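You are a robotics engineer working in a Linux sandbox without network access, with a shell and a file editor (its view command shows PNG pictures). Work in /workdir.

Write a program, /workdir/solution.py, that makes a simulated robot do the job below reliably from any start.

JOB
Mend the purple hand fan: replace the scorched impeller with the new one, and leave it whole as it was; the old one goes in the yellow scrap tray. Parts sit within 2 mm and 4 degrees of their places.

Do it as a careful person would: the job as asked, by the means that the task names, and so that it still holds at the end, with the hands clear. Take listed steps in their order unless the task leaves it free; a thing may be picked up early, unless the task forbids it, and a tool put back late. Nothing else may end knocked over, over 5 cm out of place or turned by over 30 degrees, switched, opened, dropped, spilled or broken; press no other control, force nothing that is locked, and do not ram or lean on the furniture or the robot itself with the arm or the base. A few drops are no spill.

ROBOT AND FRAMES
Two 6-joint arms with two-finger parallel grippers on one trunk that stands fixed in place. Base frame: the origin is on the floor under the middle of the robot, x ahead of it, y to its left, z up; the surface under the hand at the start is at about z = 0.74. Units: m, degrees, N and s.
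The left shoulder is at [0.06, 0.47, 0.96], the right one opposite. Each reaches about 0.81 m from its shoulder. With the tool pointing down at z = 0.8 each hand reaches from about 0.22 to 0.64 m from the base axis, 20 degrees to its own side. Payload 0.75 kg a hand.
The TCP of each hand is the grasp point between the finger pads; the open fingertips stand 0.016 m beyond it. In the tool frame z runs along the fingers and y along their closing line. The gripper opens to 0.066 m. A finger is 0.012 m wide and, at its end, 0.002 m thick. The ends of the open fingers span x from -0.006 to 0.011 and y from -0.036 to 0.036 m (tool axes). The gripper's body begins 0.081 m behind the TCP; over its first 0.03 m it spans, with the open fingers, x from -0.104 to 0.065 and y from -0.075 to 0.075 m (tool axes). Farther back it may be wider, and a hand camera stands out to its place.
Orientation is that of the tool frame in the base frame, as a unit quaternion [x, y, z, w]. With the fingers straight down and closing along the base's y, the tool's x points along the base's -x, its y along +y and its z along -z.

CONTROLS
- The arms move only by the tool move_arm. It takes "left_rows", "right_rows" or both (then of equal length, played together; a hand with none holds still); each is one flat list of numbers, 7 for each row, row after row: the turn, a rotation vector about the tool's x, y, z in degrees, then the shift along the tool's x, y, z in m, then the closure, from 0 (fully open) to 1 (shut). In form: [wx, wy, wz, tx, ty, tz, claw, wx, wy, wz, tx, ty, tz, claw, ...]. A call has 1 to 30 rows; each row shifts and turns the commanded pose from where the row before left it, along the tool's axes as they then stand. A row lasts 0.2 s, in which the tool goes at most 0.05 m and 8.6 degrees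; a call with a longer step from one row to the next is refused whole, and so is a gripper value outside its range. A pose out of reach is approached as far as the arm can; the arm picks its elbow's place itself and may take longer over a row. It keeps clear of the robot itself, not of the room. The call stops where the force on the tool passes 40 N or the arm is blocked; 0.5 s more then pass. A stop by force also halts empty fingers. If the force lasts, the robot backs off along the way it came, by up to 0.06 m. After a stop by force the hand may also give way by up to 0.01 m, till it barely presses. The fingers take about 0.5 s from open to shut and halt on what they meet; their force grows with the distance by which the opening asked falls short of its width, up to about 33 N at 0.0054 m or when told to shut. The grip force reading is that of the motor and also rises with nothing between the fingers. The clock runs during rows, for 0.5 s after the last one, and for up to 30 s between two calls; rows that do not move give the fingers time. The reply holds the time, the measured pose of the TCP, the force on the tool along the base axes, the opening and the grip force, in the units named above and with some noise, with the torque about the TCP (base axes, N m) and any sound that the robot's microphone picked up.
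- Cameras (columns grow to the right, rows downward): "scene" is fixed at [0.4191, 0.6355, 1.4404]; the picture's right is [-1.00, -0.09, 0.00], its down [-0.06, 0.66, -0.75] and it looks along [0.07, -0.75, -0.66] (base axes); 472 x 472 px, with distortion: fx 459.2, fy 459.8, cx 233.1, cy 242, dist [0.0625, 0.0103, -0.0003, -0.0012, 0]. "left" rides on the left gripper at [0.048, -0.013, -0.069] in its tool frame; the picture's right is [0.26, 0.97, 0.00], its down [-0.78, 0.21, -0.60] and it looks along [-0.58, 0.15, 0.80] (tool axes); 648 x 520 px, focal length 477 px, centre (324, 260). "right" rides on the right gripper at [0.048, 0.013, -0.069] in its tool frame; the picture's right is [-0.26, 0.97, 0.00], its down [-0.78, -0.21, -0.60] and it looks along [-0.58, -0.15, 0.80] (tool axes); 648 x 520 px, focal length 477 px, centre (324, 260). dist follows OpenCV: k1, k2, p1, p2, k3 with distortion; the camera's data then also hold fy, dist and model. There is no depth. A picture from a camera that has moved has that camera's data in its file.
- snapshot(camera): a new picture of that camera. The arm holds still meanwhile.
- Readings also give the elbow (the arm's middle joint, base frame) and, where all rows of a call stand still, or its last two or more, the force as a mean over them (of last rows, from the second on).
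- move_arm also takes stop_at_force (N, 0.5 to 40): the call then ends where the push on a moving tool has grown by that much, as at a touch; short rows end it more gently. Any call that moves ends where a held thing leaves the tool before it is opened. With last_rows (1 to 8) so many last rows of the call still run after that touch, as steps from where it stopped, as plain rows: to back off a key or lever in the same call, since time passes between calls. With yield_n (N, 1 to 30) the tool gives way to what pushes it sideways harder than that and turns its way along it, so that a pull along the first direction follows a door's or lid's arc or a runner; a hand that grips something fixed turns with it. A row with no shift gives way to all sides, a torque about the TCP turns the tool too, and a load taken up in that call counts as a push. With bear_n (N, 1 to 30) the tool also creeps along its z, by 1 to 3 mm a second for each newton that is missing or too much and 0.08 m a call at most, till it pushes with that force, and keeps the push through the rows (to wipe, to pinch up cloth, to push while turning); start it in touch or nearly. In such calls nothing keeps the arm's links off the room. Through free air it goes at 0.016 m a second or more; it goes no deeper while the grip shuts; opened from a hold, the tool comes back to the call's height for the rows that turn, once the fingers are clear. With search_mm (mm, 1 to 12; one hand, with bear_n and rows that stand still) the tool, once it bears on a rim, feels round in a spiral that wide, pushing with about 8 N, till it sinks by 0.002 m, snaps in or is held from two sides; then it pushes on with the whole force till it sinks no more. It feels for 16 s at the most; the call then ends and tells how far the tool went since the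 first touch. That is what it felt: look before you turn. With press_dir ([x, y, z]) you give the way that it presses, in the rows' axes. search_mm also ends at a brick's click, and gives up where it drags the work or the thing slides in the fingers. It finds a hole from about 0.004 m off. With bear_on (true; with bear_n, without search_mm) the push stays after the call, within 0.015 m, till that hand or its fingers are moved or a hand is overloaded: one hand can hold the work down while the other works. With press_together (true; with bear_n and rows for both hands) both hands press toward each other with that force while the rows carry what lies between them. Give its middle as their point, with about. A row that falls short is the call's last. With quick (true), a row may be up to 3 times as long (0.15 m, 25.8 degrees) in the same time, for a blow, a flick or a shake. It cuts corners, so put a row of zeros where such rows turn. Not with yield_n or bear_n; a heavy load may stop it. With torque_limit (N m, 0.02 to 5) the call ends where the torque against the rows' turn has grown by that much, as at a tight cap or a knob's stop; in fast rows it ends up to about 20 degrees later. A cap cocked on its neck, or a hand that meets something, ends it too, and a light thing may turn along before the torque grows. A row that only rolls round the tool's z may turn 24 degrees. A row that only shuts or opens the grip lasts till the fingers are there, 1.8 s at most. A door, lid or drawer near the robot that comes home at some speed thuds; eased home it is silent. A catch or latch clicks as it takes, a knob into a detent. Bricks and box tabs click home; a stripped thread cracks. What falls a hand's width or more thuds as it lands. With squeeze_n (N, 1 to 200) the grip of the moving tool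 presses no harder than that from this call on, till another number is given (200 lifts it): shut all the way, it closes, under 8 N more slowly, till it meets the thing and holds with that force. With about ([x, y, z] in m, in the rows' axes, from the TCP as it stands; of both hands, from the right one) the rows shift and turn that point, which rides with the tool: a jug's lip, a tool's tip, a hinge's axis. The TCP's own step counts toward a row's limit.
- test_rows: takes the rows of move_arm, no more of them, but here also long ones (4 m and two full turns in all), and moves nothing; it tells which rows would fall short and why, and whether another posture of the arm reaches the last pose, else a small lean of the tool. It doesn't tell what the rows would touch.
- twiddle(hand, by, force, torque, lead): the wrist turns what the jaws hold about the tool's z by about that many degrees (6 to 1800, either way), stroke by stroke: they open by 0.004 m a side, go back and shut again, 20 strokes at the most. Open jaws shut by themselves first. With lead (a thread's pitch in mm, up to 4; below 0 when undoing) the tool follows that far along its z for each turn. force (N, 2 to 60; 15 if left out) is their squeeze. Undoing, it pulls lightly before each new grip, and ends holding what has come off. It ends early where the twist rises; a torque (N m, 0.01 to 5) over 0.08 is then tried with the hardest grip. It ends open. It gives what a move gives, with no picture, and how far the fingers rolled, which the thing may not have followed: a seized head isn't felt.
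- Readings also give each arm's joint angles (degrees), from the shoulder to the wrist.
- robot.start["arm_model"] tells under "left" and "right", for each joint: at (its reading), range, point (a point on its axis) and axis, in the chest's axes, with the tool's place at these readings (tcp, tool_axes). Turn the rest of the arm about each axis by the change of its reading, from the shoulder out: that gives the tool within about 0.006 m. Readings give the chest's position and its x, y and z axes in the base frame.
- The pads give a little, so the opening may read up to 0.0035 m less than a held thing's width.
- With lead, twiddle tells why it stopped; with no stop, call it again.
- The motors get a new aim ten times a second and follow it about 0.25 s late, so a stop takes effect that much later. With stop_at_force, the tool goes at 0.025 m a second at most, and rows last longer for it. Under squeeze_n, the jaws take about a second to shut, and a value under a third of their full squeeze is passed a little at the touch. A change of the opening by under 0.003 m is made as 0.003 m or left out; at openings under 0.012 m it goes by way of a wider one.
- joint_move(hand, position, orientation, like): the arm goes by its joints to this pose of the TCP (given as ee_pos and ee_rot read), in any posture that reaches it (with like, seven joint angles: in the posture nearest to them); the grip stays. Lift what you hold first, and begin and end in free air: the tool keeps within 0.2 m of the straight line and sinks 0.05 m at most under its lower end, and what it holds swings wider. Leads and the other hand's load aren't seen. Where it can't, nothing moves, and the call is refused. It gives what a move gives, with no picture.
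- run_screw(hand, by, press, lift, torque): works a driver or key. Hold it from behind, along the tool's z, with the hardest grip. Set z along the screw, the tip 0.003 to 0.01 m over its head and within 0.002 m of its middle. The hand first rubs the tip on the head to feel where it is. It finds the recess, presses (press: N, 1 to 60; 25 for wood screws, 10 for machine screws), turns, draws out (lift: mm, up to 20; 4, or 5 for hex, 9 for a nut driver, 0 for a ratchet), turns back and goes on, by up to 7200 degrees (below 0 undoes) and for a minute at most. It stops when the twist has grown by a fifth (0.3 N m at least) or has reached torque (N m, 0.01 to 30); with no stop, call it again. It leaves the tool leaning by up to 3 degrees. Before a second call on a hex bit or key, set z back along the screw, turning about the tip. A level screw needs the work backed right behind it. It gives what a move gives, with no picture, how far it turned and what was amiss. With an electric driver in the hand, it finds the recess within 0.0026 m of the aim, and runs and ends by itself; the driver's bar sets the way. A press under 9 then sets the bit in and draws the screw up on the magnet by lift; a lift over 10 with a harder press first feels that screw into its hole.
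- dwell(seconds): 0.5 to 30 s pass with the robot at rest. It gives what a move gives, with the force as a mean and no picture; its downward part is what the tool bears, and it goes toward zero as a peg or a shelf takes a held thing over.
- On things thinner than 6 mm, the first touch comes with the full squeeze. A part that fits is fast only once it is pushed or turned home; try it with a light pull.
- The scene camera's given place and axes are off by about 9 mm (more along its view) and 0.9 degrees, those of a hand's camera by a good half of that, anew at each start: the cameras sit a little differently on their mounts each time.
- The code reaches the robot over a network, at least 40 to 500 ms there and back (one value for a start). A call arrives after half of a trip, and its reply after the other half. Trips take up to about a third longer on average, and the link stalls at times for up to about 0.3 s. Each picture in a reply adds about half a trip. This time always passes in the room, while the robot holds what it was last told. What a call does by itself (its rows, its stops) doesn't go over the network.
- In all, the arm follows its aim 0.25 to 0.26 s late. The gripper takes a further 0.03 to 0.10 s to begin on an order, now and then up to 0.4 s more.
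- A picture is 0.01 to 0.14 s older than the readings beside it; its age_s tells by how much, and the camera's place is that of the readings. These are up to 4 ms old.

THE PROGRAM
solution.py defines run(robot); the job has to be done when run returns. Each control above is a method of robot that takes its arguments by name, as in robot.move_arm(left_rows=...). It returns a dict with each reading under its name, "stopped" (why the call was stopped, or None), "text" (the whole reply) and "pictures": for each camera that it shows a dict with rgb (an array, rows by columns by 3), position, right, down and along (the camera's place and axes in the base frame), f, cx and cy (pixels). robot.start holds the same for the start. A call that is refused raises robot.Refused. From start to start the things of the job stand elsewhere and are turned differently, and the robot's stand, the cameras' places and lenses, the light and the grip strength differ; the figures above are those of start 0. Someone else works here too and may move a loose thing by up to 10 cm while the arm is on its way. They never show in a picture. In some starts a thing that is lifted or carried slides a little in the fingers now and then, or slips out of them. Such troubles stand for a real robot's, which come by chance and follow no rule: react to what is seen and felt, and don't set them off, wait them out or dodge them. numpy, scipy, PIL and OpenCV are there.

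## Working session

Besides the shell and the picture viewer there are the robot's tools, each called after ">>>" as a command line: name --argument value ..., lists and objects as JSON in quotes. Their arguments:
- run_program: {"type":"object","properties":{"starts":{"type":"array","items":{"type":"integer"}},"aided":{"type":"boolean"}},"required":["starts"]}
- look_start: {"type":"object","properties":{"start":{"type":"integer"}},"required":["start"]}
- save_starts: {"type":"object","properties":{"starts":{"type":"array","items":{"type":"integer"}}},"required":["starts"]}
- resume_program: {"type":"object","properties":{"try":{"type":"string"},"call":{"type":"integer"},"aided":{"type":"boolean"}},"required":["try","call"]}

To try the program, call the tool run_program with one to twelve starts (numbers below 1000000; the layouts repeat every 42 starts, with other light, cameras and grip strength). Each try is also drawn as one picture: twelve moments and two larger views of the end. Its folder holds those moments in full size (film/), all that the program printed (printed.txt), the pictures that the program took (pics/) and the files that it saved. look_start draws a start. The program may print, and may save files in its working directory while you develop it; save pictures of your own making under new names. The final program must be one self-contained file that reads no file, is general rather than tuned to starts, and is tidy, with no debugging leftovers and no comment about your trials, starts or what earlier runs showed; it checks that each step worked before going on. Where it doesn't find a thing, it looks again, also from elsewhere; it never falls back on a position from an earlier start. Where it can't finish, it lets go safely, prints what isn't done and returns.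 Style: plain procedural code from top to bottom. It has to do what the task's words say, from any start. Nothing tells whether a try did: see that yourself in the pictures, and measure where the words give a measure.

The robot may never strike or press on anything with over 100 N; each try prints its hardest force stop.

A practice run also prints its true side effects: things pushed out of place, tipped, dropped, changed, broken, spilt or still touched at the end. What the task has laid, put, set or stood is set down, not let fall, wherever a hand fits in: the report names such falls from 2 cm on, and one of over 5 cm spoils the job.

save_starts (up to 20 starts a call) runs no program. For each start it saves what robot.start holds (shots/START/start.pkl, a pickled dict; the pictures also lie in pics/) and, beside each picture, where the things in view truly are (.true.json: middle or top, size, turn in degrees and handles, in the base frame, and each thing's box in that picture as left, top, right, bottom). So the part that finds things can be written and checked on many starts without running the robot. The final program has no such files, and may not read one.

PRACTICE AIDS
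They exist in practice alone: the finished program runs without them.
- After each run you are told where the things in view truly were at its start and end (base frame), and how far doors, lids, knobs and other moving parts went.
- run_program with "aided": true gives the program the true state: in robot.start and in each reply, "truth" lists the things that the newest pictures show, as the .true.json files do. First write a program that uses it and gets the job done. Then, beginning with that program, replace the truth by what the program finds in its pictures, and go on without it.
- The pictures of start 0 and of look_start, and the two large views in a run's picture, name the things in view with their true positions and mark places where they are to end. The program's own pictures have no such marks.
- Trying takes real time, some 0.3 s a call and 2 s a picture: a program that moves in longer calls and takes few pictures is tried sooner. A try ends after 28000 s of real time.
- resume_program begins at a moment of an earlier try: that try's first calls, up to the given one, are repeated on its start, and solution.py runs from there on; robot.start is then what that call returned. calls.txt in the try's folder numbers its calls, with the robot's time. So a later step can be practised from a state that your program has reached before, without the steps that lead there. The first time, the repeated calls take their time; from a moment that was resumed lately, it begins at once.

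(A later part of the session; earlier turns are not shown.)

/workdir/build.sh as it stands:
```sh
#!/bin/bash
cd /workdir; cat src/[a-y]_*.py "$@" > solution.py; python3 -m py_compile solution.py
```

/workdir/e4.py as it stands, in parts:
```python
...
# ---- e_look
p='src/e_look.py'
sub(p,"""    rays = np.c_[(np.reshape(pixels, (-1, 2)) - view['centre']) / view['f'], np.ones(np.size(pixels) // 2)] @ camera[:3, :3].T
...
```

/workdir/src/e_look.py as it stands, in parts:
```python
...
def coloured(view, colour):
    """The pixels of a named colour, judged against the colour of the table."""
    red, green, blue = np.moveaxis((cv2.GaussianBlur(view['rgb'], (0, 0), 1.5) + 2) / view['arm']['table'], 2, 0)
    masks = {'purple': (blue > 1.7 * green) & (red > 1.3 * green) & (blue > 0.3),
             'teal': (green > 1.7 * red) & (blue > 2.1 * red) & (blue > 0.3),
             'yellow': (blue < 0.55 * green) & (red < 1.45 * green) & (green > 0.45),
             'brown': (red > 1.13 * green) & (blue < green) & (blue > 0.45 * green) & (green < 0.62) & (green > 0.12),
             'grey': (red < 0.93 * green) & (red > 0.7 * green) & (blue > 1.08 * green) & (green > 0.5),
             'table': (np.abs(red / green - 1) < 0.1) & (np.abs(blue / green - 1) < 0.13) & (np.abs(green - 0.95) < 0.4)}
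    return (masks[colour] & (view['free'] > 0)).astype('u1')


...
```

```bash
cd /workdir && cat src/h_survey.py src/i_plan.py
```

```text
# ---------------------------------------------------------------- surveying the table

HEADING, LEAN = -45 * DEG, 15 * DEG     # how the left hand stands at the fan's head, in the fixture's axes
LOOKOUTS = [[(0.25, 0.22, -8), (0.25, 0.04, -8)], [(0.3, 0.12, -20), (0.42, 0.2, -10), (0.25, 0.34, -8)]]


def take_pictures(job, arm, lookouts):
    """Pictures of the table from above, each with the tool's pose as read."""
    pictures = []
    for x, y, lean in lookouts:
        pose = tool_pose([x, y * arm['side'], 1.0], -15 * DEG * arm['side'], lean * DEG)
        if job['fixture'] is None:
            glide(arm, pose)
        else:
            travel(job, arm, pose)
        pictures.append((snapshot(arm), arm['read']))
    return pictures


def first_views(job, arm):
    """Calibrates the hand's camera and gives its views of the table."""
    pictures = []
    for lookouts in LOOKOUTS:
        pictures += take_pictures(job, arm, lookouts)
        if calibrate_camera(arm, [picture for picture, _ in pictures]):
            views = [view_of(arm, *item) for item in pictures]
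            arm['table'] = table_colour(views)
            go_home(job, arm)
            return views
    raise Trouble('the %s camera does not show its fingers' % arm['hand'])


def place_fixture(job, views):
    """Notes roughly where the fan's fixture is and how far each tool lies from its readings. Tells whether it shows."""
    sightings = [(*spot_fan(job, view), view) for view in views]
    sightings = sorted([sighting for sighting in sightings if sighting[0]], key=lambda sighting: sighting[0])
    if not sightings:
        return False
    _, tool, view = sightings[-1]
    yaw = yaw_of(view['read'] @ inverse(tool))
    job['fixture'] = upright([*(view['read'][:3, 3] - turn(UP * yaw) @ tool[:3, 3])[:2], TABLE], yaw)
    for _, tool, view in sightings:
        view['arm']['bias'] = difference(job['fixture'] @ tool, view['read'])
    return True


def view_fan(job, arm, offsets, heading, wanted):
    """Sights the fan from offsets from its head till so many views are good. Gives their read and true places."""
    pairs = []
    for offset in offsets:
        travel(job, arm, job['fixture'] @ tool_pose(np.array(offset) * MM, heading, 10 * DEG))
        if sight_fan(job, look(arm), (15, 6), 90)['good']:
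            pairs.append((arm['read'][:3, 3], true_pose(arm)[:3, 3]))
        if len(pairs) == wanted:
            return np.array(pairs)
    raise Trouble('the %s hand does not see the fan clearly' % arm['hand'])


def anchor_fixture(job):
    """Sets the fixture's place and yaw so that the left tool's true places agree best with its readings."""
    arm = job['left']
    offsets = [(-95, -35, 170), (-80, 50, 150), (-15, 55, 170), (-130, 20, 210), (-60, 100, 200), (-110, -60, 220)]
    pairs = view_fan(job, arm, offsets, HEADING, 3)
    read, true = pairs[:, 0, :2] @ [1, 1j], pairs[:, 1, :2] @ [1, 1j]
    spin = np.vdot(true - true.mean(), read - read.mean())
    shift = read.mean() - spin / abs(spin) * true.mean()
    change = upright([shift.real, shift.imag, 0], np.angle(spin))
    job['fixture'] = change @ job['fixture']
    arm['bias'] = difference(change @ true_pose(arm), arm['read'])


def survey(job):
    """Finds the fan, the tray, the new impeller and the bare parts of the table."""
    left, right = job['left'], job['right']
    go_home(job, left)
    views = first_views(job, right) + first_views(job, left)
    for arm in (left, right, None):
        if place_fixture(job, views):
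            break
        if arm is None:
            raise Trouble('the fan is not found')
        views += [view_of(arm, *item) for item in take_pictures(job, arm, LOOKOUTS[1])]
        go_home(job, arm)
    anchor_fixture(job)
    go_home(job, left)
    view_fan(job, right, [(-70, -135, 170), (-90, -160, 200), (-120, -130, 220), (-60, -90, 190)], 50 * DEG, 1)
    job['bare'] = bare_table(views)
    for name in ('tray', 'new impeller'):
        if not note_thing(job, views, name) and not search(job, name):
            raise Trouble('the %s is not found' % name)


def note_thing(job, views, name):
    """Notes where a loose thing is, if the views show it. Tells whether they do."""
    pose = spot_thing(job, views, name)
    if pose is not None:
        job['places'][name] = pose
    return pose is not None


def search(job, name):
    """Looks for a loose thing from above, with either hand, and notes where the others are now."""
    last = job['places'].get(name)
    arms = [job['left'], job['right']][::-1 if last is not None and last[1, 3] < -0.05 else 1]
    for lookouts in LOOKOUTS:
        for arm in arms:
            make_way(job, arm)
            views = [view_of(arm, *item) for item in take_pictures(job, arm, lookouts)]
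            for other in set(job['places']) - {name}:
                note_thing(job, views, other)
            if note_thing(job, views, name):
                return True
    return False


def look_at(job, arm, place, distance):
    """Looks at a place from about this distance, past whatever the hand holds."""
    ray, liked, options = UP, 10, []
    if arm['held']:
        ray, liked, distance = turn([-15 * DEG, 0, 0]) @ UP, 0, 0.28
    for lean in range(0, 41, 5):
        for aside in (0, -20, 20):
            for stretch in (1, 1.25, 1.5):
                tool = tool_pose([0, 0, 0], azimuth_of(arm, place) + aside * DEG, lean * DEG)
                pose = frame(place - carry(tool @ arm['camera'], ray * distance * stretch)) @ tool
                cost = abs(lean - liked) / 3 + abs(aside) / 10 + 20 * (stretch - 1)
                options.append((cost, raised(pose, -0.015), pose))
    _, pose = ranked(job, arm, options, arm['opening'], obstacles(job))[0]
    if pose is not None:
        travel(job, arm, pose)
    return look(arm)


def locate(job, name, arm=None):
    """Makes sure where a loose thing is now: first from near by, then all over the table. Gives the near view."""
    for _ in range(3):
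        place = job['places'][name][:3, 3]
        eye = arm or (job['left'] if span(job['left'], place) < 0.65 else nearer_arm(job, place))
        make_way(job, eye)
        view = look_at(job, eye, np.r_[place[:2], TABLE + 0.012], 0.23 if name == 'tray' else 0.17)
        pose, share = match_thing(view, name, upright([*place[:2], TABLE], yaw_of(job['places'][name])), 0.025)
        if share > 0.6:
            job['places'][name] = pose
            return view
        if note_thing(job, [view], name):
            continue
        if eye['held']:
            park(job, eye)
            search(job, name)
            raise Trouble('the %s is not where it was' % name)
        if not search(job, name):
            break
    raise Trouble('the %s is not found' % name)


# ---------------------------------------------------------------- choosing grips and places

def grip_on(name, pose, heading, lean):
    """The tool's pose for gripping a part that stands at this pose; the heading counts from the part's own axes."""
    return grip_pose(carry(pose, UP * THINGS[name]['grip'] * MM), yaw_of(pose) + heading, lean)


def held_with(name, heading, lean):
    """The part's pose in the tool's axes under such a grip."""
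    return inverse(grip_on(name, np.eye(4), heading, lean))


def heading_in(held):
    """The tool's heading in the axes of the part that it holds."""
    return yaw_of(inverse(held) @ tool_pose([0, 0, 0]))


def fitting_grip(job, name, pose):
    """The left hand's best grip on a part at this pose that also suits the head: its cost and (arm, heading, lean)."""
    arm, thing, prisms = job['left'], THINGS[name], obstacles(job, name)
    opening, period = thing['opening'] * MM, 2 * np.pi / thing['folds']
    grips = [(HEADING + aside * DEG, lean * DEG) for aside in thing['asides'] for lean in range(0, 31, 5)]
    options = [(abs(heading - HEADING) / (6 * DEG) + abs(lean - LEAN) / (3 * DEG),
                grip_on(name, seat_of(job, name), heading, lean), (heading, lean)) for heading, lean in grips]
    azimuth, choices = azimuth_of(arm, pose[:3, 3]) - yaw_of(pose), []
    for cost, (heading, lean) in ranked(job, arm, options, opening, prisms[:1])[:-1]:
        for fold in range(thing['folds']):
            turned = heading + fold * period
            aside, other_way = abs(wrapped(turned - azimuth)), fold > 0 and not thing['spins']
            if aside < 70 * DEG:
                choices.append((cost + aside / (10 * DEG) + 25 * other_way, grip_on(name, pose, turned, lean),
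                                (arm, turned, lean)))
    return ranked(job, arm, choices, opening, prisms)[0]


def tray_place(job, arm, held):
    """How this hand best lays the impeller that it holds so into the tray: the cost and the tool's pose."""
    tray = job['places']['tray']
    tray = upright([*tray[:2, 3], TABLE + np.clip(tray[2, 3] - TABLE, -0.006, 0.006)], yaw_of(tray))
    prisms = [prism for prism in obstacles(job, 'old impeller') if prism[1] != THINGS['tray']['radius']]
    prisms += [(tray @ frame([x * MM, y * MM, 0]), size, 19) for sign in (1, -1)
               for x, y, size in ((sign * 71, 0, (20, 76)), (0, sign * 56, (91, 20)))]
    azimuth, options = azimuth_of(arm, tray[:3, 3]), []
    for aside in (0, -15, 15, -30, 30):
        for tip in range(0, 31, 5):
            axes = turn(UP * (azimuth + aside * DEG)) @ turn([0, -tip * DEG, 0]) @ turn(-UP * heading_in(held))
            tool = frame(UP * (4 + 0.33 * tip) * MM, axes) @ inverse(held)
            for x in (-22, -11, 0, 11, 22):
                for y in (-8, 0, 8):
                    pose = frame(carry(tray, [x * MM, y * MM, 0])) @ tool
                    options.append((abs(x) / 8 + abs(y) / 3 + abs(aside) / 15 + tip / 2.5, pose, pose))
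    return ranked(job, arm, options, 0.042, prisms)[0]


def table_grips(job, name, pose):
    """For either hand and each lean the best grip on a part at this pose, as (cost, (arm, heading, lean))."""
    prisms, best = obstacles(job, name), {}
    for arm in (job['left'], job['right']):
        azimuth = azimuth_of(arm, pose[:3, 3]) - yaw_of(pose)
        grips = [(azimuth + aside * DEG, lean * DEG) for aside in range(-60, 61, 10) for lean in range(0, 46, 5)]
        options = [(abs(heading - azimuth) / (10 * DEG) + abs(lean - LEAN) / (3 * DEG),
                    grip_on(name, pose, heading, lean), (arm, heading, lean)) for heading, lean in grips]
        for cost, grip in ranked(job, arm, options, THINGS[name]['opening'] * MM, prisms)[:-1]:
            best.setdefault((arm['hand'], grip[2]), (cost, grip))
    return list(best.values())


def scrap_grip(job, pose, known):
    """The best grip on the old impeller at this pose for laying it in the tray; known keeps the costs at the tray."""
    def onward(grip):
        arm, heading, lean = grip
        if (arm['hand'], lean) not in known:
            known[arm['hand'], lean] = tray_place(job, arm, held_with('old impeller', heading, lean))[0]
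        return known[arm['hand'], lean]

    return cheapest(table_grips(job, 'old impeller', pose), onward)


def free_spots(job, arm, name, held, taker):
    """Poses on the bare table, with their costs, where a hand that holds a part so can leave it for the taker."""
    thing, prisms = THINGS[name], obstacles(job, name)
    cells = GRID[::3, ::3].reshape(-1, 3)
    bare = job['bare'][::3, ::3].ravel() - thing['radius']
    clear = np.min([gaps(cells, prism)[0] for prism in prisms], axis=0) - thing['radius']
    other = np.linalg.norm((cells - taker['points'][0])[:, :2], axis=1)
    costs = np.linalg.norm((cells - job['fixture'][:3, 3])[:, :2], axis=1) / 0.03 + np.maximum(other - 0.58, 0) / 0.006
    costs += np.maximum(25 - bare, 0) / 2 + np.maximum(35 - clear, 0) / 2
    usable, options = (bare > 8) & (clear > 12) & (costs < 30), []
    heading, tool = heading_in(held), inverse(held)
    for cell, cost in zip(cells[usable], costs[usable]):
        for aside in (0, -25, 25):
            pose = upright(cell, azimuth_of(arm, cell) + aside * DEG - heading)
            options.append((cost + abs(aside) / 10, pose @ tool, pose))
    return ranked(job, arm, options, thing['opening'] * MM, prisms)


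def relay_grip(job, name, pose):
    """The best grip of either hand on a part at this pose for bringing it nearer to the left hand, or None."""
    def onward(grip):
        arm, heading, lean = grip
        return free_spots(job, arm, name, held_with(name, heading, lean), job['left'])[0][0]

    return cheapest(table_grips(job, name, pose), onward)[1]


def holding_pose(job):
    """The right tool's pose on the handle that leaves the left hand room at the head."""
    place, options = carry(job['fixture'], np.array([0, -72, 47]) * MM), []
    working = np.vstack([carry(raised(grip_on('cup', seat_of(job, 'cup'), HEADING, LEAN), height), hand_points(OPEN))
                         for height in (0, 0.025, 0.05, 0.075)])
    for heading in range(40, 121, 10):
        for lean in range(20, 51, 5):
            pose = grip_pose(place, heading * DEG, lean * DEG, 90 * DEG)
            crowded = 2 * max(45 - distance_between(carry(pose, hand_points(0)), working), 0)
            options.append((abs(lean - 40) / 2 + abs(heading - 80) / 5 + crowded, raised(pose, 0.012), pose))
    _, pose = ranked(job, job['right'], options, 0, obstacles(job))[0]
    if pose is None:
        raise Trouble('the right hand cannot reach the handle')
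    return pose
```

```bash
cd /workdir && cat src/j_handle.py src/k_steps.py
```

```text
# ---------------------------------------------------------------- handling the parts

def sight_part(job, arm, name):
    """Looks at a part under the hand, on the fan or on the table, and gives its pose."""
    view = look(arm)
    if name in job['fitted']:
        result = sight_fan(job, view, play=0.3 if name in job['tight'] else 1.0)
        if not result['good']:
            raise Trouble('the %s is not seen on the fan' % name)
        return seat_of(job, name) @ nudged(np.eye(4), result['offset'])
    last = job['places'][name]
    pose, share = match_thing(view, name, upright([*last[:2, 3], TABLE], yaw_of(last)), 0.02)
    if share < 0.55:
        raise Trouble('the %s is not where it was' % name)
    job['places'][name] = pose
    return pose


def grasp(job, name, arm, heading, lean):
    """Brings the open fingers over a part, centres them by sight, goes down and shuts them."""
    thing = THINGS[name]
    hover = thing['height'] - thing['grip'] + 10
    set_opening(arm, thing['opening'] * MM)
    pose = seat_of(job, name) if name in job['fitted'] else job['places'][name]
    travel(job, arm, raised(grip_on(name, pose, heading, lean), (hover + 12) * MM))
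    for _ in range(4):
        pose = sight_part(job, arm, name)
        grip = grip_on(name, pose, heading, lean)
        if arrived(arm, raised(grip, hover * MM), 3 * MM):
            break
        glide(arm, raised(grip, hover * MM), 0.006)
    settle(arm, raised(grip, hover * MM), 1.3 * MM)
    if lower(arm, grip, [hover - 14, (hover - 14) / 2, 0.5]) is not None and miss_of(arm, grip)[2] < -3 * MM:
        raise Trouble('the fingers are stopped on the way down to the %s' % name)
    settle(arm, grip, 1.6 * MM)
    set_opening(arm, 0, squeeze_n=thing['squeeze'])
    if abs(arm['opening'] / MM - thing['width']) > 4.5:
        raise Trouble('the fingers did not close on the %s' % name)
    arm['held'] = {'name': name, 'pose': inverse(true_pose(arm)) @ pose}


def check_held(arm):
    """Looks at the part in the hand and gives the view."""
    view = look(arm)
    if not sight_held(view):
        raise Trouble('the %s does not sit well in the fingers' % arm['held']['name'])
    return view


def pick_up(job, name, arm, heading, lean):
    """Lifts a part off the table."""
    make_way(job, arm)
    grasp(job, name, arm, heading, lean)
    del job['places'][name]
    glide(arm, raised(true_pose(arm), 0.02), 0.004)
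    check_held(arm)


def let_go(arm, opening=None):
    """Eases off, opens the fingers and draws them straight up."""
    thing, arm['held'] = THINGS[arm['held']['name']], None
    start = true_pose(arm)
    send(arm, [arm['read']])
    set_opening(arm, opening or thing['opening'] * MM)
    glide(arm, raised(start, (thing['height'] - thing['grip'] + 20) * MM), 0.004)


def touch_down(arm, pose, heights, tolerance):
    """Lowers the held part towards a pose till it rests. Tells whether it does so at about the right height."""
    height = lower(arm, pose @ inverse(arm['held']['pose']), [*heights, *np.arange(7, -13, -2.5)])
    if height is not None and height > 7 and sight_held(look(arm)):
        height = ((true_pose(arm) @ arm['held']['pose'])[2, 3] - pose[2, 3]) / MM
    return height is not None and height < tolerance


def set_down(job, arm, pose):
    """Stands the held part on the table."""
    name = arm['held']['name']
    if pose is None:
        raise Trouble('there is no free place for the %s' % name)
    travel(job, arm, raised(pose @ inverse(arm['held']['pose']), 0.032))
    sight_held(look(arm))
    if not touch_down(arm, pose, [22, 13], 9):
        job['bare'][np.linalg.norm(GRID - pose[:3, 3], axis=2) < 0.05] = 0
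        raise Trouble('the %s does not come to rest on the table' % name)
    job['places'][name] = upright(pose[:3, 3], yaw_of(pose))
    let_go(arm)
    sight_part(job, arm, name)


def park(job, arm):
    """Stands the held part on a free spot near the fan."""
    set_down(job, arm, free_spots(job, arm, arm['held']['name'], arm['held']['pose'], arm)[0][1])


def hold_fan(job):
    """Presses the handle down with the shut right hand, so that tight parts can be pulled off the head."""
    arm, pose = job['right'], holding_pose(job)
    make_way(job, arm)
    set_opening(arm, 0, squeeze_n=20)
    travel(job, arm, raised(pose, 0.025))
    settle(arm, raised(pose, 0.02), 2.5 * MM)
    if lower(arm, pose, np.arange(8, -15, -2.5)) is None:
        raise Trouble('the right hand does not feel the handle')
    for force in (8, 12, 16, 20):
        if arm['force'][2] < 17:
            check_move(arm, push(arm, force))
    if arm['force'][2] < 12 or length(miss_of(arm, pose)[:3]) > 0.015:
        raise Trouble('the right hand does not bear on the handle')


def head_height(job):
    """How high (mm) the uppermost part or the motor's shaft stands."""
    return max([51] + [THINGS[name]['seat'] + THINGS[name]['height'] for name in job['fitted']])


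def pull_off(job, name):
    """Takes the uppermost part off the head."""
    arm = job['left']
    if name in job['tight'] and not job['right']['pushing']:
        hold_fan(job)
    grasp(job, name, arm, HEADING, LEAN)
    start = true_pose(arm)
    for _ in range(12):
        risen = -miss_of(arm, start)[2]
        if 'pop' in arm['heard']:
            job['tight'].discard(name)
            arm['heard'] = ''
        if name not in job['tight'] or risen > 0.008 or arm['force'][2] < -25:
            break
        glide(arm, raised(start, risen + 0.003), 0.0015)
    if name in job['tight']:
        glide(arm, start, 0.002)
        let_go(arm)
        release_fan(job)
        raise Trouble('the %s does not come off' % name)
    glide(arm, raised(start, 0.01), 0.002)
    job['fitted'].pop()
    glide(arm, raised(start, (head_height(job) + 10 - THINGS[name]['seat']) * MM), 0.003)
    if not sight_fan(job, check_held(arm))['good']:
        raise Trouble('the fan is not seen in its fixture')


def insert(job, name):
    """Lowers the held part on to its seat, aligning it by sight."""
    arm, thing = job['left'], THINGS[name]

    def goal_at(yaw):
        return seat_of(job, name) @ upright([0, 0, 0], yaw) @ inverse(arm['held']['pose'])

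    yaws, heading = np.arange(thing['folds']) * 2 * np.pi / thing['folds'], heading_in(arm['held']['pose'])
    options = [(abs(wrapped(yaw + heading - HEADING)) / (6 * DEG), goal_at(yaw), yaw) for yaw in yaws]
    _, best = ranked(job, arm, options, arm['opening'], obstacles(job)[:1])[0]
    if best is None:
        raise Trouble('the %s cannot be seated with this grip' % name)
    above = head_height(job) + 10 - thing['seat']
    travel(job, arm, raised(goal_at(best), (above + 4) * MM))
    for _ in range(4):
        for height in (above - 4, thing['entry']):
            if not sight_fan(job, check_held(arm), (2, 1), 15)['good']:
                raise Trouble('the head is not seen under the %s' % name)
            goal = goal_at(best)
            glide(arm, raised(goal, height * MM), 0.003)
            settle(arm, raised(goal, height * MM), (1.0 if height == thing['entry'] else 2.0) * MM)
        height = lower(arm, goal, [thing['entry'] - 4, *np.arange(2, -7, -2)])
        if height is not None and height > 3:
            glide(arm, raised(goal, (height - 3) * MM), 0.001)
            height = -miss_of(arm, goal)[2] / MM
        if height is not None and height <= 3:
            return
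        glide(arm, raised(goal, above * MM), 0.003)
    raise Trouble('the %s does not go on' % name)


def press_home(arm):
    """Pushes straight down, harder and harder, till the part under the hand snaps in, and eases off again."""
    start = true_pose(arm)
    for force in range(4, 29, 3):
        if 'snap' in arm['heard'] or arm['force'][2] > 27 or miss_of(arm, start)[2] > 0.005 or not push(arm, force):
            break
    push(arm, 0.0)


def press_top(job, name):
    """Presses on the middle of a part that lies loose on its seat."""
    arm = job['left']
    top = grip_pose(carry(seat_of(job, name), UP * THINGS[name]['height'] * MM), HEADING, LEAN)
    set_opening(arm, 0, squeeze_n=20)
    travel(job, arm, raised(top, 0.02))
    settle(arm, raised(top, 0.012), MM)
    if lower(arm, top, np.arange(6, -7, -2)) is not None:
        press_home(arm)
    glide(arm, raised(top, 0.02), 0.004)
    set_opening(arm, OPEN)


def offset_on_head(job, name):
    """Looks for a part on top of the head. Gives how far it is shifted and turned from its seat, or None."""
    arm = job['left']
    travel(job, arm, raised(grip_on(name, seat_of(job, name), HEADING, LEAN), (THINGS[name]['height'] + 15) * MM))
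    result = sight_fan(job, look(arm), play=2.0)
    return result['offset'] if result['good'] and result['share'][2] > 0.6 else None


def sits_well(job, name):
    """Looks whether the uppermost part is in its place on the head."""
    offset = offset_on_head(job, name)
    return offset is not None and length(offset[:3]) < 1.8 * MM and length(offset[3:5]) < 3 * DEG


def sight_tray(job, arm):
    """Looks at the walls of the tray from just above it. Gives how far it lies from where it was noted."""
    view, tray = look(arm), job['places']['tray']
    result = fit_shape(view, shape_of('tray', 'table'), inverse(camera_of(view)), tray, [8, 8, 2, 0.5, 0.5, 2],
                       (50, 35, 20, 12, 8), held_solids(arm))
    if result['total'][0] > 10 and result['share'][0] < 0.4:
        raise Trouble('the tray is not where it was')
    shift = frame([*result['x'][:2] * (result['share'][0] > 0.6), 0])
    job['places']['tray'] = shift @ tray
    return shift


def lay_in_tray(job, arm, pose):
    """Lowers the held old impeller into the tray."""
    travel(job, arm, raised(pose, 0.04))
    pose = sight_tray(job, arm) @ pose
    settle(arm, raised(pose, 0.032), 2 * MM)
    if not touch_down(arm, pose @ arm['held']['pose'], [24, 15], 13):
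        raise Trouble('the old impeller does not come to rest in the tray')
    job['places']['old impeller'] = upright([*carry(pose, arm['held']['pose'][:3, 3])[:2], TABLE])
    let_go(arm, 0.042)
    set_opening(arm, OPEN)


def seen_in_tray(job, arm):
    """Looks whether the old impeller lies in the tray."""
    view, tray = locate(job, 'tray', arm), job['places']['tray']
    pixels = np.argwhere(coloured(view, 'brown'))[:, ::-1]
    points = carry(inverse(tray), on_level(view, pixels, tray[2, 3] - TABLE + 0.014))
    inside = (np.abs(points[:, :2]) < [0.051, 0.036]).all(1)
    scale = view['f'] * MM / length(camera_of(view)[:3, 3] - tray[:3, 3])
    return inside.sum() / scale ** 2 > 150


# ---------------------------------------------------------------- the steps of the job

def holder_of(job, name):
    return next((arm for arm in (job['left'], job['right']) if arm['held'] and arm['held']['name'] == name), None)


def take_off(job, name):
    """Takes a part off the head and stands it on the table."""
    if name in job['fitted']:
        pull_off(job, name)
    if holder_of(job, name):
        park(job, job['left'])
    else:
        locate(job, name)


def scrap(job, name):
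    """Takes the old impeller off the shaft and lays it in the tray, by way of the table where the tray is far."""
    if name in job['fitted']:
        pull_off(job, name)
    release_fan(job)
    arm = holder_of(job, name)
    for _ in range(4):
        if holder_of(job, name) is None:
            if seen_in_tray(job, arm):
                job['places'].pop(name, None)
                return
            locate(job, name)
            _, grip = scrap_grip(job, job['places'][name], {})
            if grip is None:
                raise Trouble('neither hand can take the old impeller to the tray')
            pick_up(job, name, *grip)
        arm, tray, pose = holder_of(job, name), job['places']['tray'][:3, 3], None
        if span(arm, tray) < 0.72 or arm is nearer_arm(job, tray):
            sight_held(locate(job, 'tray', arm))
            _, pose = tray_place(job, arm, arm['held']['pose'])
        if pose is not None:
            lay_in_tray(job, arm, pose)
        else:
            spots, known = free_spots(job, arm, name, arm['held']['pose'], nearer_arm(job, tray)), {}
            set_down(job, arm, cheapest(spots, lambda spot: min(scrap_grip(job, spot, known)[0], 100), 20)[1])
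            arm = None
    raise Trouble('the old impeller is not seen in the tray')


def fetch(job, name):
    """Takes a part from the table into the left hand, after bringing it nearer where it lies awkwardly."""
    for patience in (20, 35, 60):
        locate(job, name)
        cost, grip = fitting_grip(job, name, job['places'][name])
        relay = relay_grip(job, name, job['places'][name]) if cost > patience else None
        if relay is None:
            break
        pick_up(job, name, *relay)
        spots = free_spots(job, relay[0], name, relay[0]['held']['pose'], job['left'])
        set_down(job, relay[0], cheapest(spots, lambda pose: min(fitting_grip(job, name, pose)[0], 100))[1])
    if grip is None or relay is not None:
        raise Trouble('the %s is out of reach' % name)
    pick_up(job, name, *grip)


def put_on(job, name):
    """Puts a part on the head and presses it home, unless it is the duct, which only rests there."""
    arm = job['left']
    if name in job['fitted']:
        if sits_well(job, name) and (name == 'duct' or name in job['tight']):
            return
        if name in job['tight']:
            raise Trouble('the %s is not seen in its place' % name)
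        pull_off(job, name)
    else:
        if holder_of(job, name):
            park(job, holder_of(job, name))
        fetch(job, name)
    arm['heard'] = ''
    insert(job, name)
    job['fitted'].append(name)
    if name != 'duct':
        press_home(arm)
    let_go(arm)
    if name != 'duct' and 'snap' not in arm['heard']:
        press_top(job, name)
    if 'snap' in arm['heard']:
        job['tight'].add(name)
    if not sits_well(job, name) or (name != 'duct' and name not in job['tight']):
        raise Trouble('the %s does not sit in its place' % name)


def free_hand(job, arm, name):
    """Ends a hand's push, lets go of a part that is lost or on the fan, and lifts the hand clear."""
    if arm['pushing']:
        push(arm, 0.0)
    pose = true_pose(arm)
    if slipped(arm) and name not in job['fitted']:
        last = pose @ arm['held']['pose']
        job['places'][name] = upright([*last[:2, 3], TABLE], yaw_of(last))
    if slipped(arm) or name in job['fitted']:
        arm['held'] = None
    if not arm['held'] and arm is job['left'] and name in THINGS:
        set_opening(arm, max(THINGS[name]['opening'] * MM, arm['opening']))
    if pose[2, 3] < TABLE + 0.11:
        glide(arm, raised(pose, TABLE + 0.11 - pose[2, 3]), 0.006)
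    if not arm['held']:
        set_opening(arm, OPEN)


def recover(job, name):
    """After a step went wrong: frees the hands, and looks whether a part lost near the head has fallen back on it."""
    free_hand(job, job['left'], name)
    if not job['right']['pushing']:
        free_hand(job, job['right'], name)
    if name in job['places'] and length((job['places'][name] - job['fixture'])[:2, 3]) < 0.05:
        make_way(job, job['left'])
        if offset_on_head(dict(job, fitted=job['fitted'] + [name]), name) is not None:
            job['fitted'].append(name)
            del job['places'][name]


def attempt(job, step, name):
    """Does a step, beginning it anew where it goes wrong. Tells whether it got done."""
    for tried in range(6):
        try:
            if tried:
                recover(job, name)
            step(job, name)
            return True
        except (Trouble, job['robot'].Refused) as trouble:
            print('Trouble:', trouble)
    return False


def withdraw(job, name):
    """Sets down whatever is held and takes both hands clear."""
    if job['fixture'] is not None:
        release_fan(job)
        for arm in (job['left'], job['right']):
            if arm['held']:
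                park(job, arm)
    for arm in (job['left'], job['right']):
        go_home(job, arm)


STEPS = [(lambda job, name: survey(job), 'table', 'survey the table'),
         (take_off, 'cup', 'take off the rear cup'),
         (take_off, 'duct', 'take off the air duct'),
         (scrap, 'old impeller', 'put the scorched impeller in the tray'),
         (put_on, 'new impeller', 'fit the new impeller'),
         (put_on, 'duct', 'put back the air duct'),
         (put_on, 'cup', 'put back the rear cup')]


def run(robot):
    job = {'robot': robot, 'left': make_arm(robot, 'left'), 'right': make_arm(robot, 'right'),
           'fixture': None,                                 # the pose of the fixture in which the fan lies
           'body': np.eye(4),                               # the fan's pose in it
           'fitted': ['old impeller', 'duct', 'cup'],       # the parts on the head, from the bottom up
           'tight': {'old impeller', 'cup'},                # those that are snapped in
           'places': {}}                                    # the poses of the loose things on the table
    for done, (step, name, _) in enumerate(STEPS):
        if not attempt(job, step, name):
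            print('Not done:', '; '.join(words for _, _, words in STEPS[done:]))
            attempt(job, recover, name)
            break
    else:
        print('The fan is mended and the scorched impeller lies in the tray.')
    attempt(job, withdraw, name)
```

```bash
cd /workdir && python3 - <<'E'
import re,glob
p='src/e_look.py'; s=open(p).read()
s=s.replace("""             'table': (np.abs(red / green - 1) < 0.1) & (np.abs(blue / green - 1) < 0.13) & (np.abs(green - 0.95) < 0.4)}""",
"""             'table': (abs(red / green - 1) < 0.1) & (abs(blue / green - 1) < 0.13) & (abs(green - 0.95) < 0.4)}""")
open(p,'w').write(s)
p='src/k_steps.py'; s=open(p).read()
s=s.replace("except (Trouble, job['robot'].Refused) as trouble:","except (Trouble, job['robot'].Refused, np.linalg.LinAlgError) as trouble:")
open(p,'w').write(s)
fs=sorted(glob.glob('src/[a-y]_*.py'))
for i,p in enumerate(fs):
    s=open(p).read().strip('\n')+'\n'
    if i: s='\n\n'+s
    open(p,'w').write(s)
E
./build.sh; python3 - <<'E'
import re
L=open('/workdir/solution.py').read().split('\n')
for i,l in enumerate(L):
    if l.startswith('# ------'):
        n=0
        while L[i-1-n]=='' : n+=1
        print(i+1,n,l[-30:])
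    if len(l)>120: print('long',i+1)
E
python3 -m pyflakes solution.py 2>&1 | head; cat x_dev.py; cat x_inj.py; cat sm.py
```

```text
25 2 ------------------------ poses
89 2 ------------------------- arms
228 2 - fitting outlines to pictures
407 2 ----------------------- shapes
536 2 ---------------------- looking
660 2 ----------- finding the things
853 2 ------ moving among the things
1037 2 ---------- surveying the table
1192 2 ---- choosing grips and places
1313 2 ----------- handling the parts
1557 2 --------- the steps of the job
python3.13: No module named pyflakes

import pickle,time,traceback
np.set_printoptions(precision=1,suppress=True,linewidth=200)
LOG=[];NOTES=open('notes.txt','w');DEPTH=[0];SHOTS=[0];TRUTH={}
def note(*a): print('  '*DEPTH[0]+' '.join(str(x) for x in a),file=NOTES,flush=True)
def tilt_of(p): return np.arccos(np.clip(p[2,2],-1,1))
def short(p): return '%s y%.1f t%.1f'%((p[:3,3]-UP*TABLE)/MM,yaw_of(p)/DEG,tilt_of(p)/DEG)
_send=send
def send(arm,aims,**o):
    ok=_send(arm,aims,**o);r=arm['reply']
    extra=[l for l in r['text'].split('\n') if not any(l.startswith(k) for k in('left_','right_','left joints','right joints','clock','chest','stops so far'))]
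    MOVES.append(dict(call=CALLS[0],hand=arm['hand'],aims=list(aims),aim=arm['aim'],read=arm['read'],joints=arm['joints'],force=arm['force'],torque=np.array(r[arm['hand']+'_wrist_torque']),o=o,text=r['text'],held=bool(arm['held']),bias=arm['bias']))
    note('>',arm['hand'][0],'c%d'%CALLS[0],'t%.0f'%r['clock'],'tip',(carry(true_pose(arm),[.0031,0,.016])-UP*TABLE)/MM,'F',arm['force'],'R%.0f'%r['right_force'][2] if arm['hand']=='left' and JOB['right']['pushing'] else '','w%.1f'%(arm['opening']/MM),{k:v for k,v in o.items() if k!='press_dir'} or '',r['stopped'] or '',extra or '')
    return ok
CALLS=[0];STATES={};MOVES=[]
class Counted:
    def __init__(s,r): s.r=r;s.start=r.start;s.Refused=r.Refused
    def __getattr__(s,n):
        def call(**k): CALLS[0]+=1;return getattr(s.r,n)(**k)
        return call
def snapshot(arm):
    r=arm['robot'].snapshot(camera=arm['hand']);p=r['pictures'][arm['hand']];SHOTS[0]+=1
    T={t['name']:t for t in r.get('truth') or [] if 'centre' in t}
    ch=[]
    for n,k in(('rear cup','cup'),('air duct','duct'),('scorched impeller','old'),('new impeller','new'),('rejected hand fan','fan'),('yellow scrap tray','tray')):
        if n in T:
            t=T[n];s='%s(%d %d %d y%d t%d)'%(k,round(t['centre'][0]*1000),round(t['centre'][1]*1000),round(t['foot_top_z'][0]*1000-740),t['yaw']+90,t['tilt'])
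            if TRUTH.get(k)!=s: ch.append(s);TRUTH[k]=s
    cv2.imwrite('s%03d.png'%SHOTS[0],p['rgb'][...,::-1])
    p['n']=SHOTS[0];LOG.append(dict(n=SHOTS[0],call=CALLS[0],pic={k:v for k,v in p.items() if k!='rgb'},hand=arm['hand'],arm={k:(dict(v) if k=='held' and v else v) for k,v in arm.items() if k not in('robot','reply')},job=pickle.loads(pickle.dumps({k:v for k,v in JOB.items() if k not in('left','right','bare','robot')})),truth=T,fits=[]))
    note('# s%d'%SHOTS[0],'c%d'%CALLS[0],*ch);return p
JOB={}
_make_view=make_view
def make_view(p,*a):
    v=_make_view(p,*a);v['n']=p.get('n');return v
_fit=fit
def fit(scene,*a,**k):
    r=_fit(scene,*a,**k);out=[]
    for view,shape,pose,solids in scene(r['x']):
        t,u,n=outline(view,shape,pose,solids)
        if len(t): o,c=nearest_steps(view,t[:,6].astype(int),u,n,2);out.append(np.c_[u,(np.abs(o)<1)&(c>.2)])
    if out and view.get('n'): LOG[view['n']-1]['fits'].append((traceback.extract_stack()[-2].name+traceback.extract_stack()[-3].name,np.vstack(out).astype('f4')))
    return r
def wrap(name,say=None,enter=True):
    f=globals().get(name)
    if f is None: return
    def g(*a,**k):
        if enter: STATES[CALLS[0]]=pickle.dumps({k:({q:w for q,w in v.items() if q not in('robot','reply')} if k in('left','right') else v) for k,v in JOB.items() if k!='robot'})
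        if enter: note('*',name,*[x if isinstance(x,str) else x['hand'] if isinstance(x,dict) and 'hand' in x else '%.3g'%x if isinstance(x,float) else '' for x in a]);DEPTH[0]+=1
        try: r=f(*a,**k)
        except Trouble as e:
            if not hasattr(e,'said'): note('!! Trouble',e);e.said=1
            raise
        finally: DEPTH[0]-=enter
        if say: note('=',name,say(r,*a))
        return r
    globals()[name]=g
for n in('survey','search','locate','grasp','pick_up','set_down','hold_fan','pull_off','insert','press_home','press_top','let_go','fetch','scrap','put_on','take_off','recover','lay_in_tray','withdraw'): wrap(n)
wrap('sits_well',lambda r,*a:r,False);wrap('seen_in_tray',lambda r,*a:r,False)
STEPS=[(globals().get(f.__name__,f),n,w) for f,n,w in STEPS]
_attempt=attempt
def attempt(job,*a):
    global JOB
    JOB=job;return _attempt(job,*a)
_run=run
def run(robot):
    try: _run(Counted(robot))
    finally: dump()
wrap('sight_fan',lambda r,job,v,*a:'%s bias %s body %s off %s %s %s'%(r['good'],r['bias']/POSE_STEP,np.r_[r['body'][:2,3]/MM,yaw_of(r['body'])/DEG],r['offset']/POSE_STEP,np.round(np.array(r['share'])*100).astype(int),r['count']),False)
wrap('match_thing',lambda r,v,n,*a:'s%s %s %s %.2f'%(v['n'],n,short(r[0]),r[1]),False)
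wrap('sight_held',lambda r,v:'%s in hand %s; world %s'%(r,v['arm']['held']['pose'][:3,3]/MM,short(true_pose(v['arm'])@v['arm']['held']['pose'])),False)
wrap('anchor_fixture',lambda r,job:short(job['fixture']))
wrap('lower',lambda r,*a:r and round(r,1))
def dump(): pickle.dump(STATES,open('states.pkl','wb'));pickle.dump(LOG,open('log.pkl','wb'));pickle.dump(MOVES,open('moves.pkl','wb'))

def restore(robot,blob,call):
    import base64,zlib
    JOB.update(pickle.loads(zlib.decompress(base64.b64decode(blob))));CALLS[0]=call
    JOB['robot']=robot
    for h in('left','right'): JOB[h].update(robot=robot,reply=robot.start)
    return JOB

INJ={}
_glide=glide
def glide(arm,goal,stride=0.04):
    if 'rng' not in INJ: INJ.update(rng=np.random.default_rng(int(abs(arm['robot'].start['left_ee_pos'][0])*1e4)+SEED),n=0)
    far=length(miss_of(arm,goal)[:3])
    if arm['held'] and not arm['pushing'] and INJ['n']<1 and far>0.012 and arm['held']['name'] not in JOB['fitted'] and INJ['rng'].random()<RATE:
        INJ['n']+=1;mid=nudged(true_pose(arm),miss_of(arm,goal)*INJ['rng'].uniform(.2,.9));_glide(arm,mid,stride)
        note('!! Trouble INJECTED',arm['held']['name'],short(true_pose(arm)@arm['held']['pose']))
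        set_opening(arm,min(arm['opening']+.006,OPEN));send(arm,[arm['aim']]*3);set_opening(arm,0);check_move(arm,True)
    _glide(arm,goal,stride)
SEED=1;RATE=.07
#!/usr/bin/env python3
"""sm.py RUN: short summary of each try of a run"""
import sys,glob,re
for d in sorted(glob.glob('/workdir/runs/%s*'%sys.argv[1]),key=lambda d:int(d.split('start')[-1].split('_')[0])):
    try: L=open(d+'/notes.txt').read().split('\n')
    except Exception: continue
    out=[];c=''
    for i,l in enumerate(L):
        m=re.search(r' c(\d+)',l)
        if m: c=m.group(1)
        t=l.strip()
        if t.startswith('* ') and t.split()[1] in('search','pick_up','press_top','recover','lay_in_tray','insert'):
            w=t.split();out.append({'pick_up':'pick:','lay_in_tray':'tray:','insert':'ins:'}.get(w[1],w[1]+':')+''.join(x[0] for x in w[2:] if x[0].isalpha()))
        if t.startswith('!!'): out.append('\n   [%d c%s %s]'%(i+1,c,t[11:]))
        if 'heard' in t: out.append('<'+re.findall(r"heard: ([^']*)",t)[0]+'>')
    print(d.split('/')[-1],' '.join(out))
```

```bash
cd /workdir && ./build.sh x_dev.py && ls runs | tail -3
```

```text
021_start56
021_start57
021_start58
```

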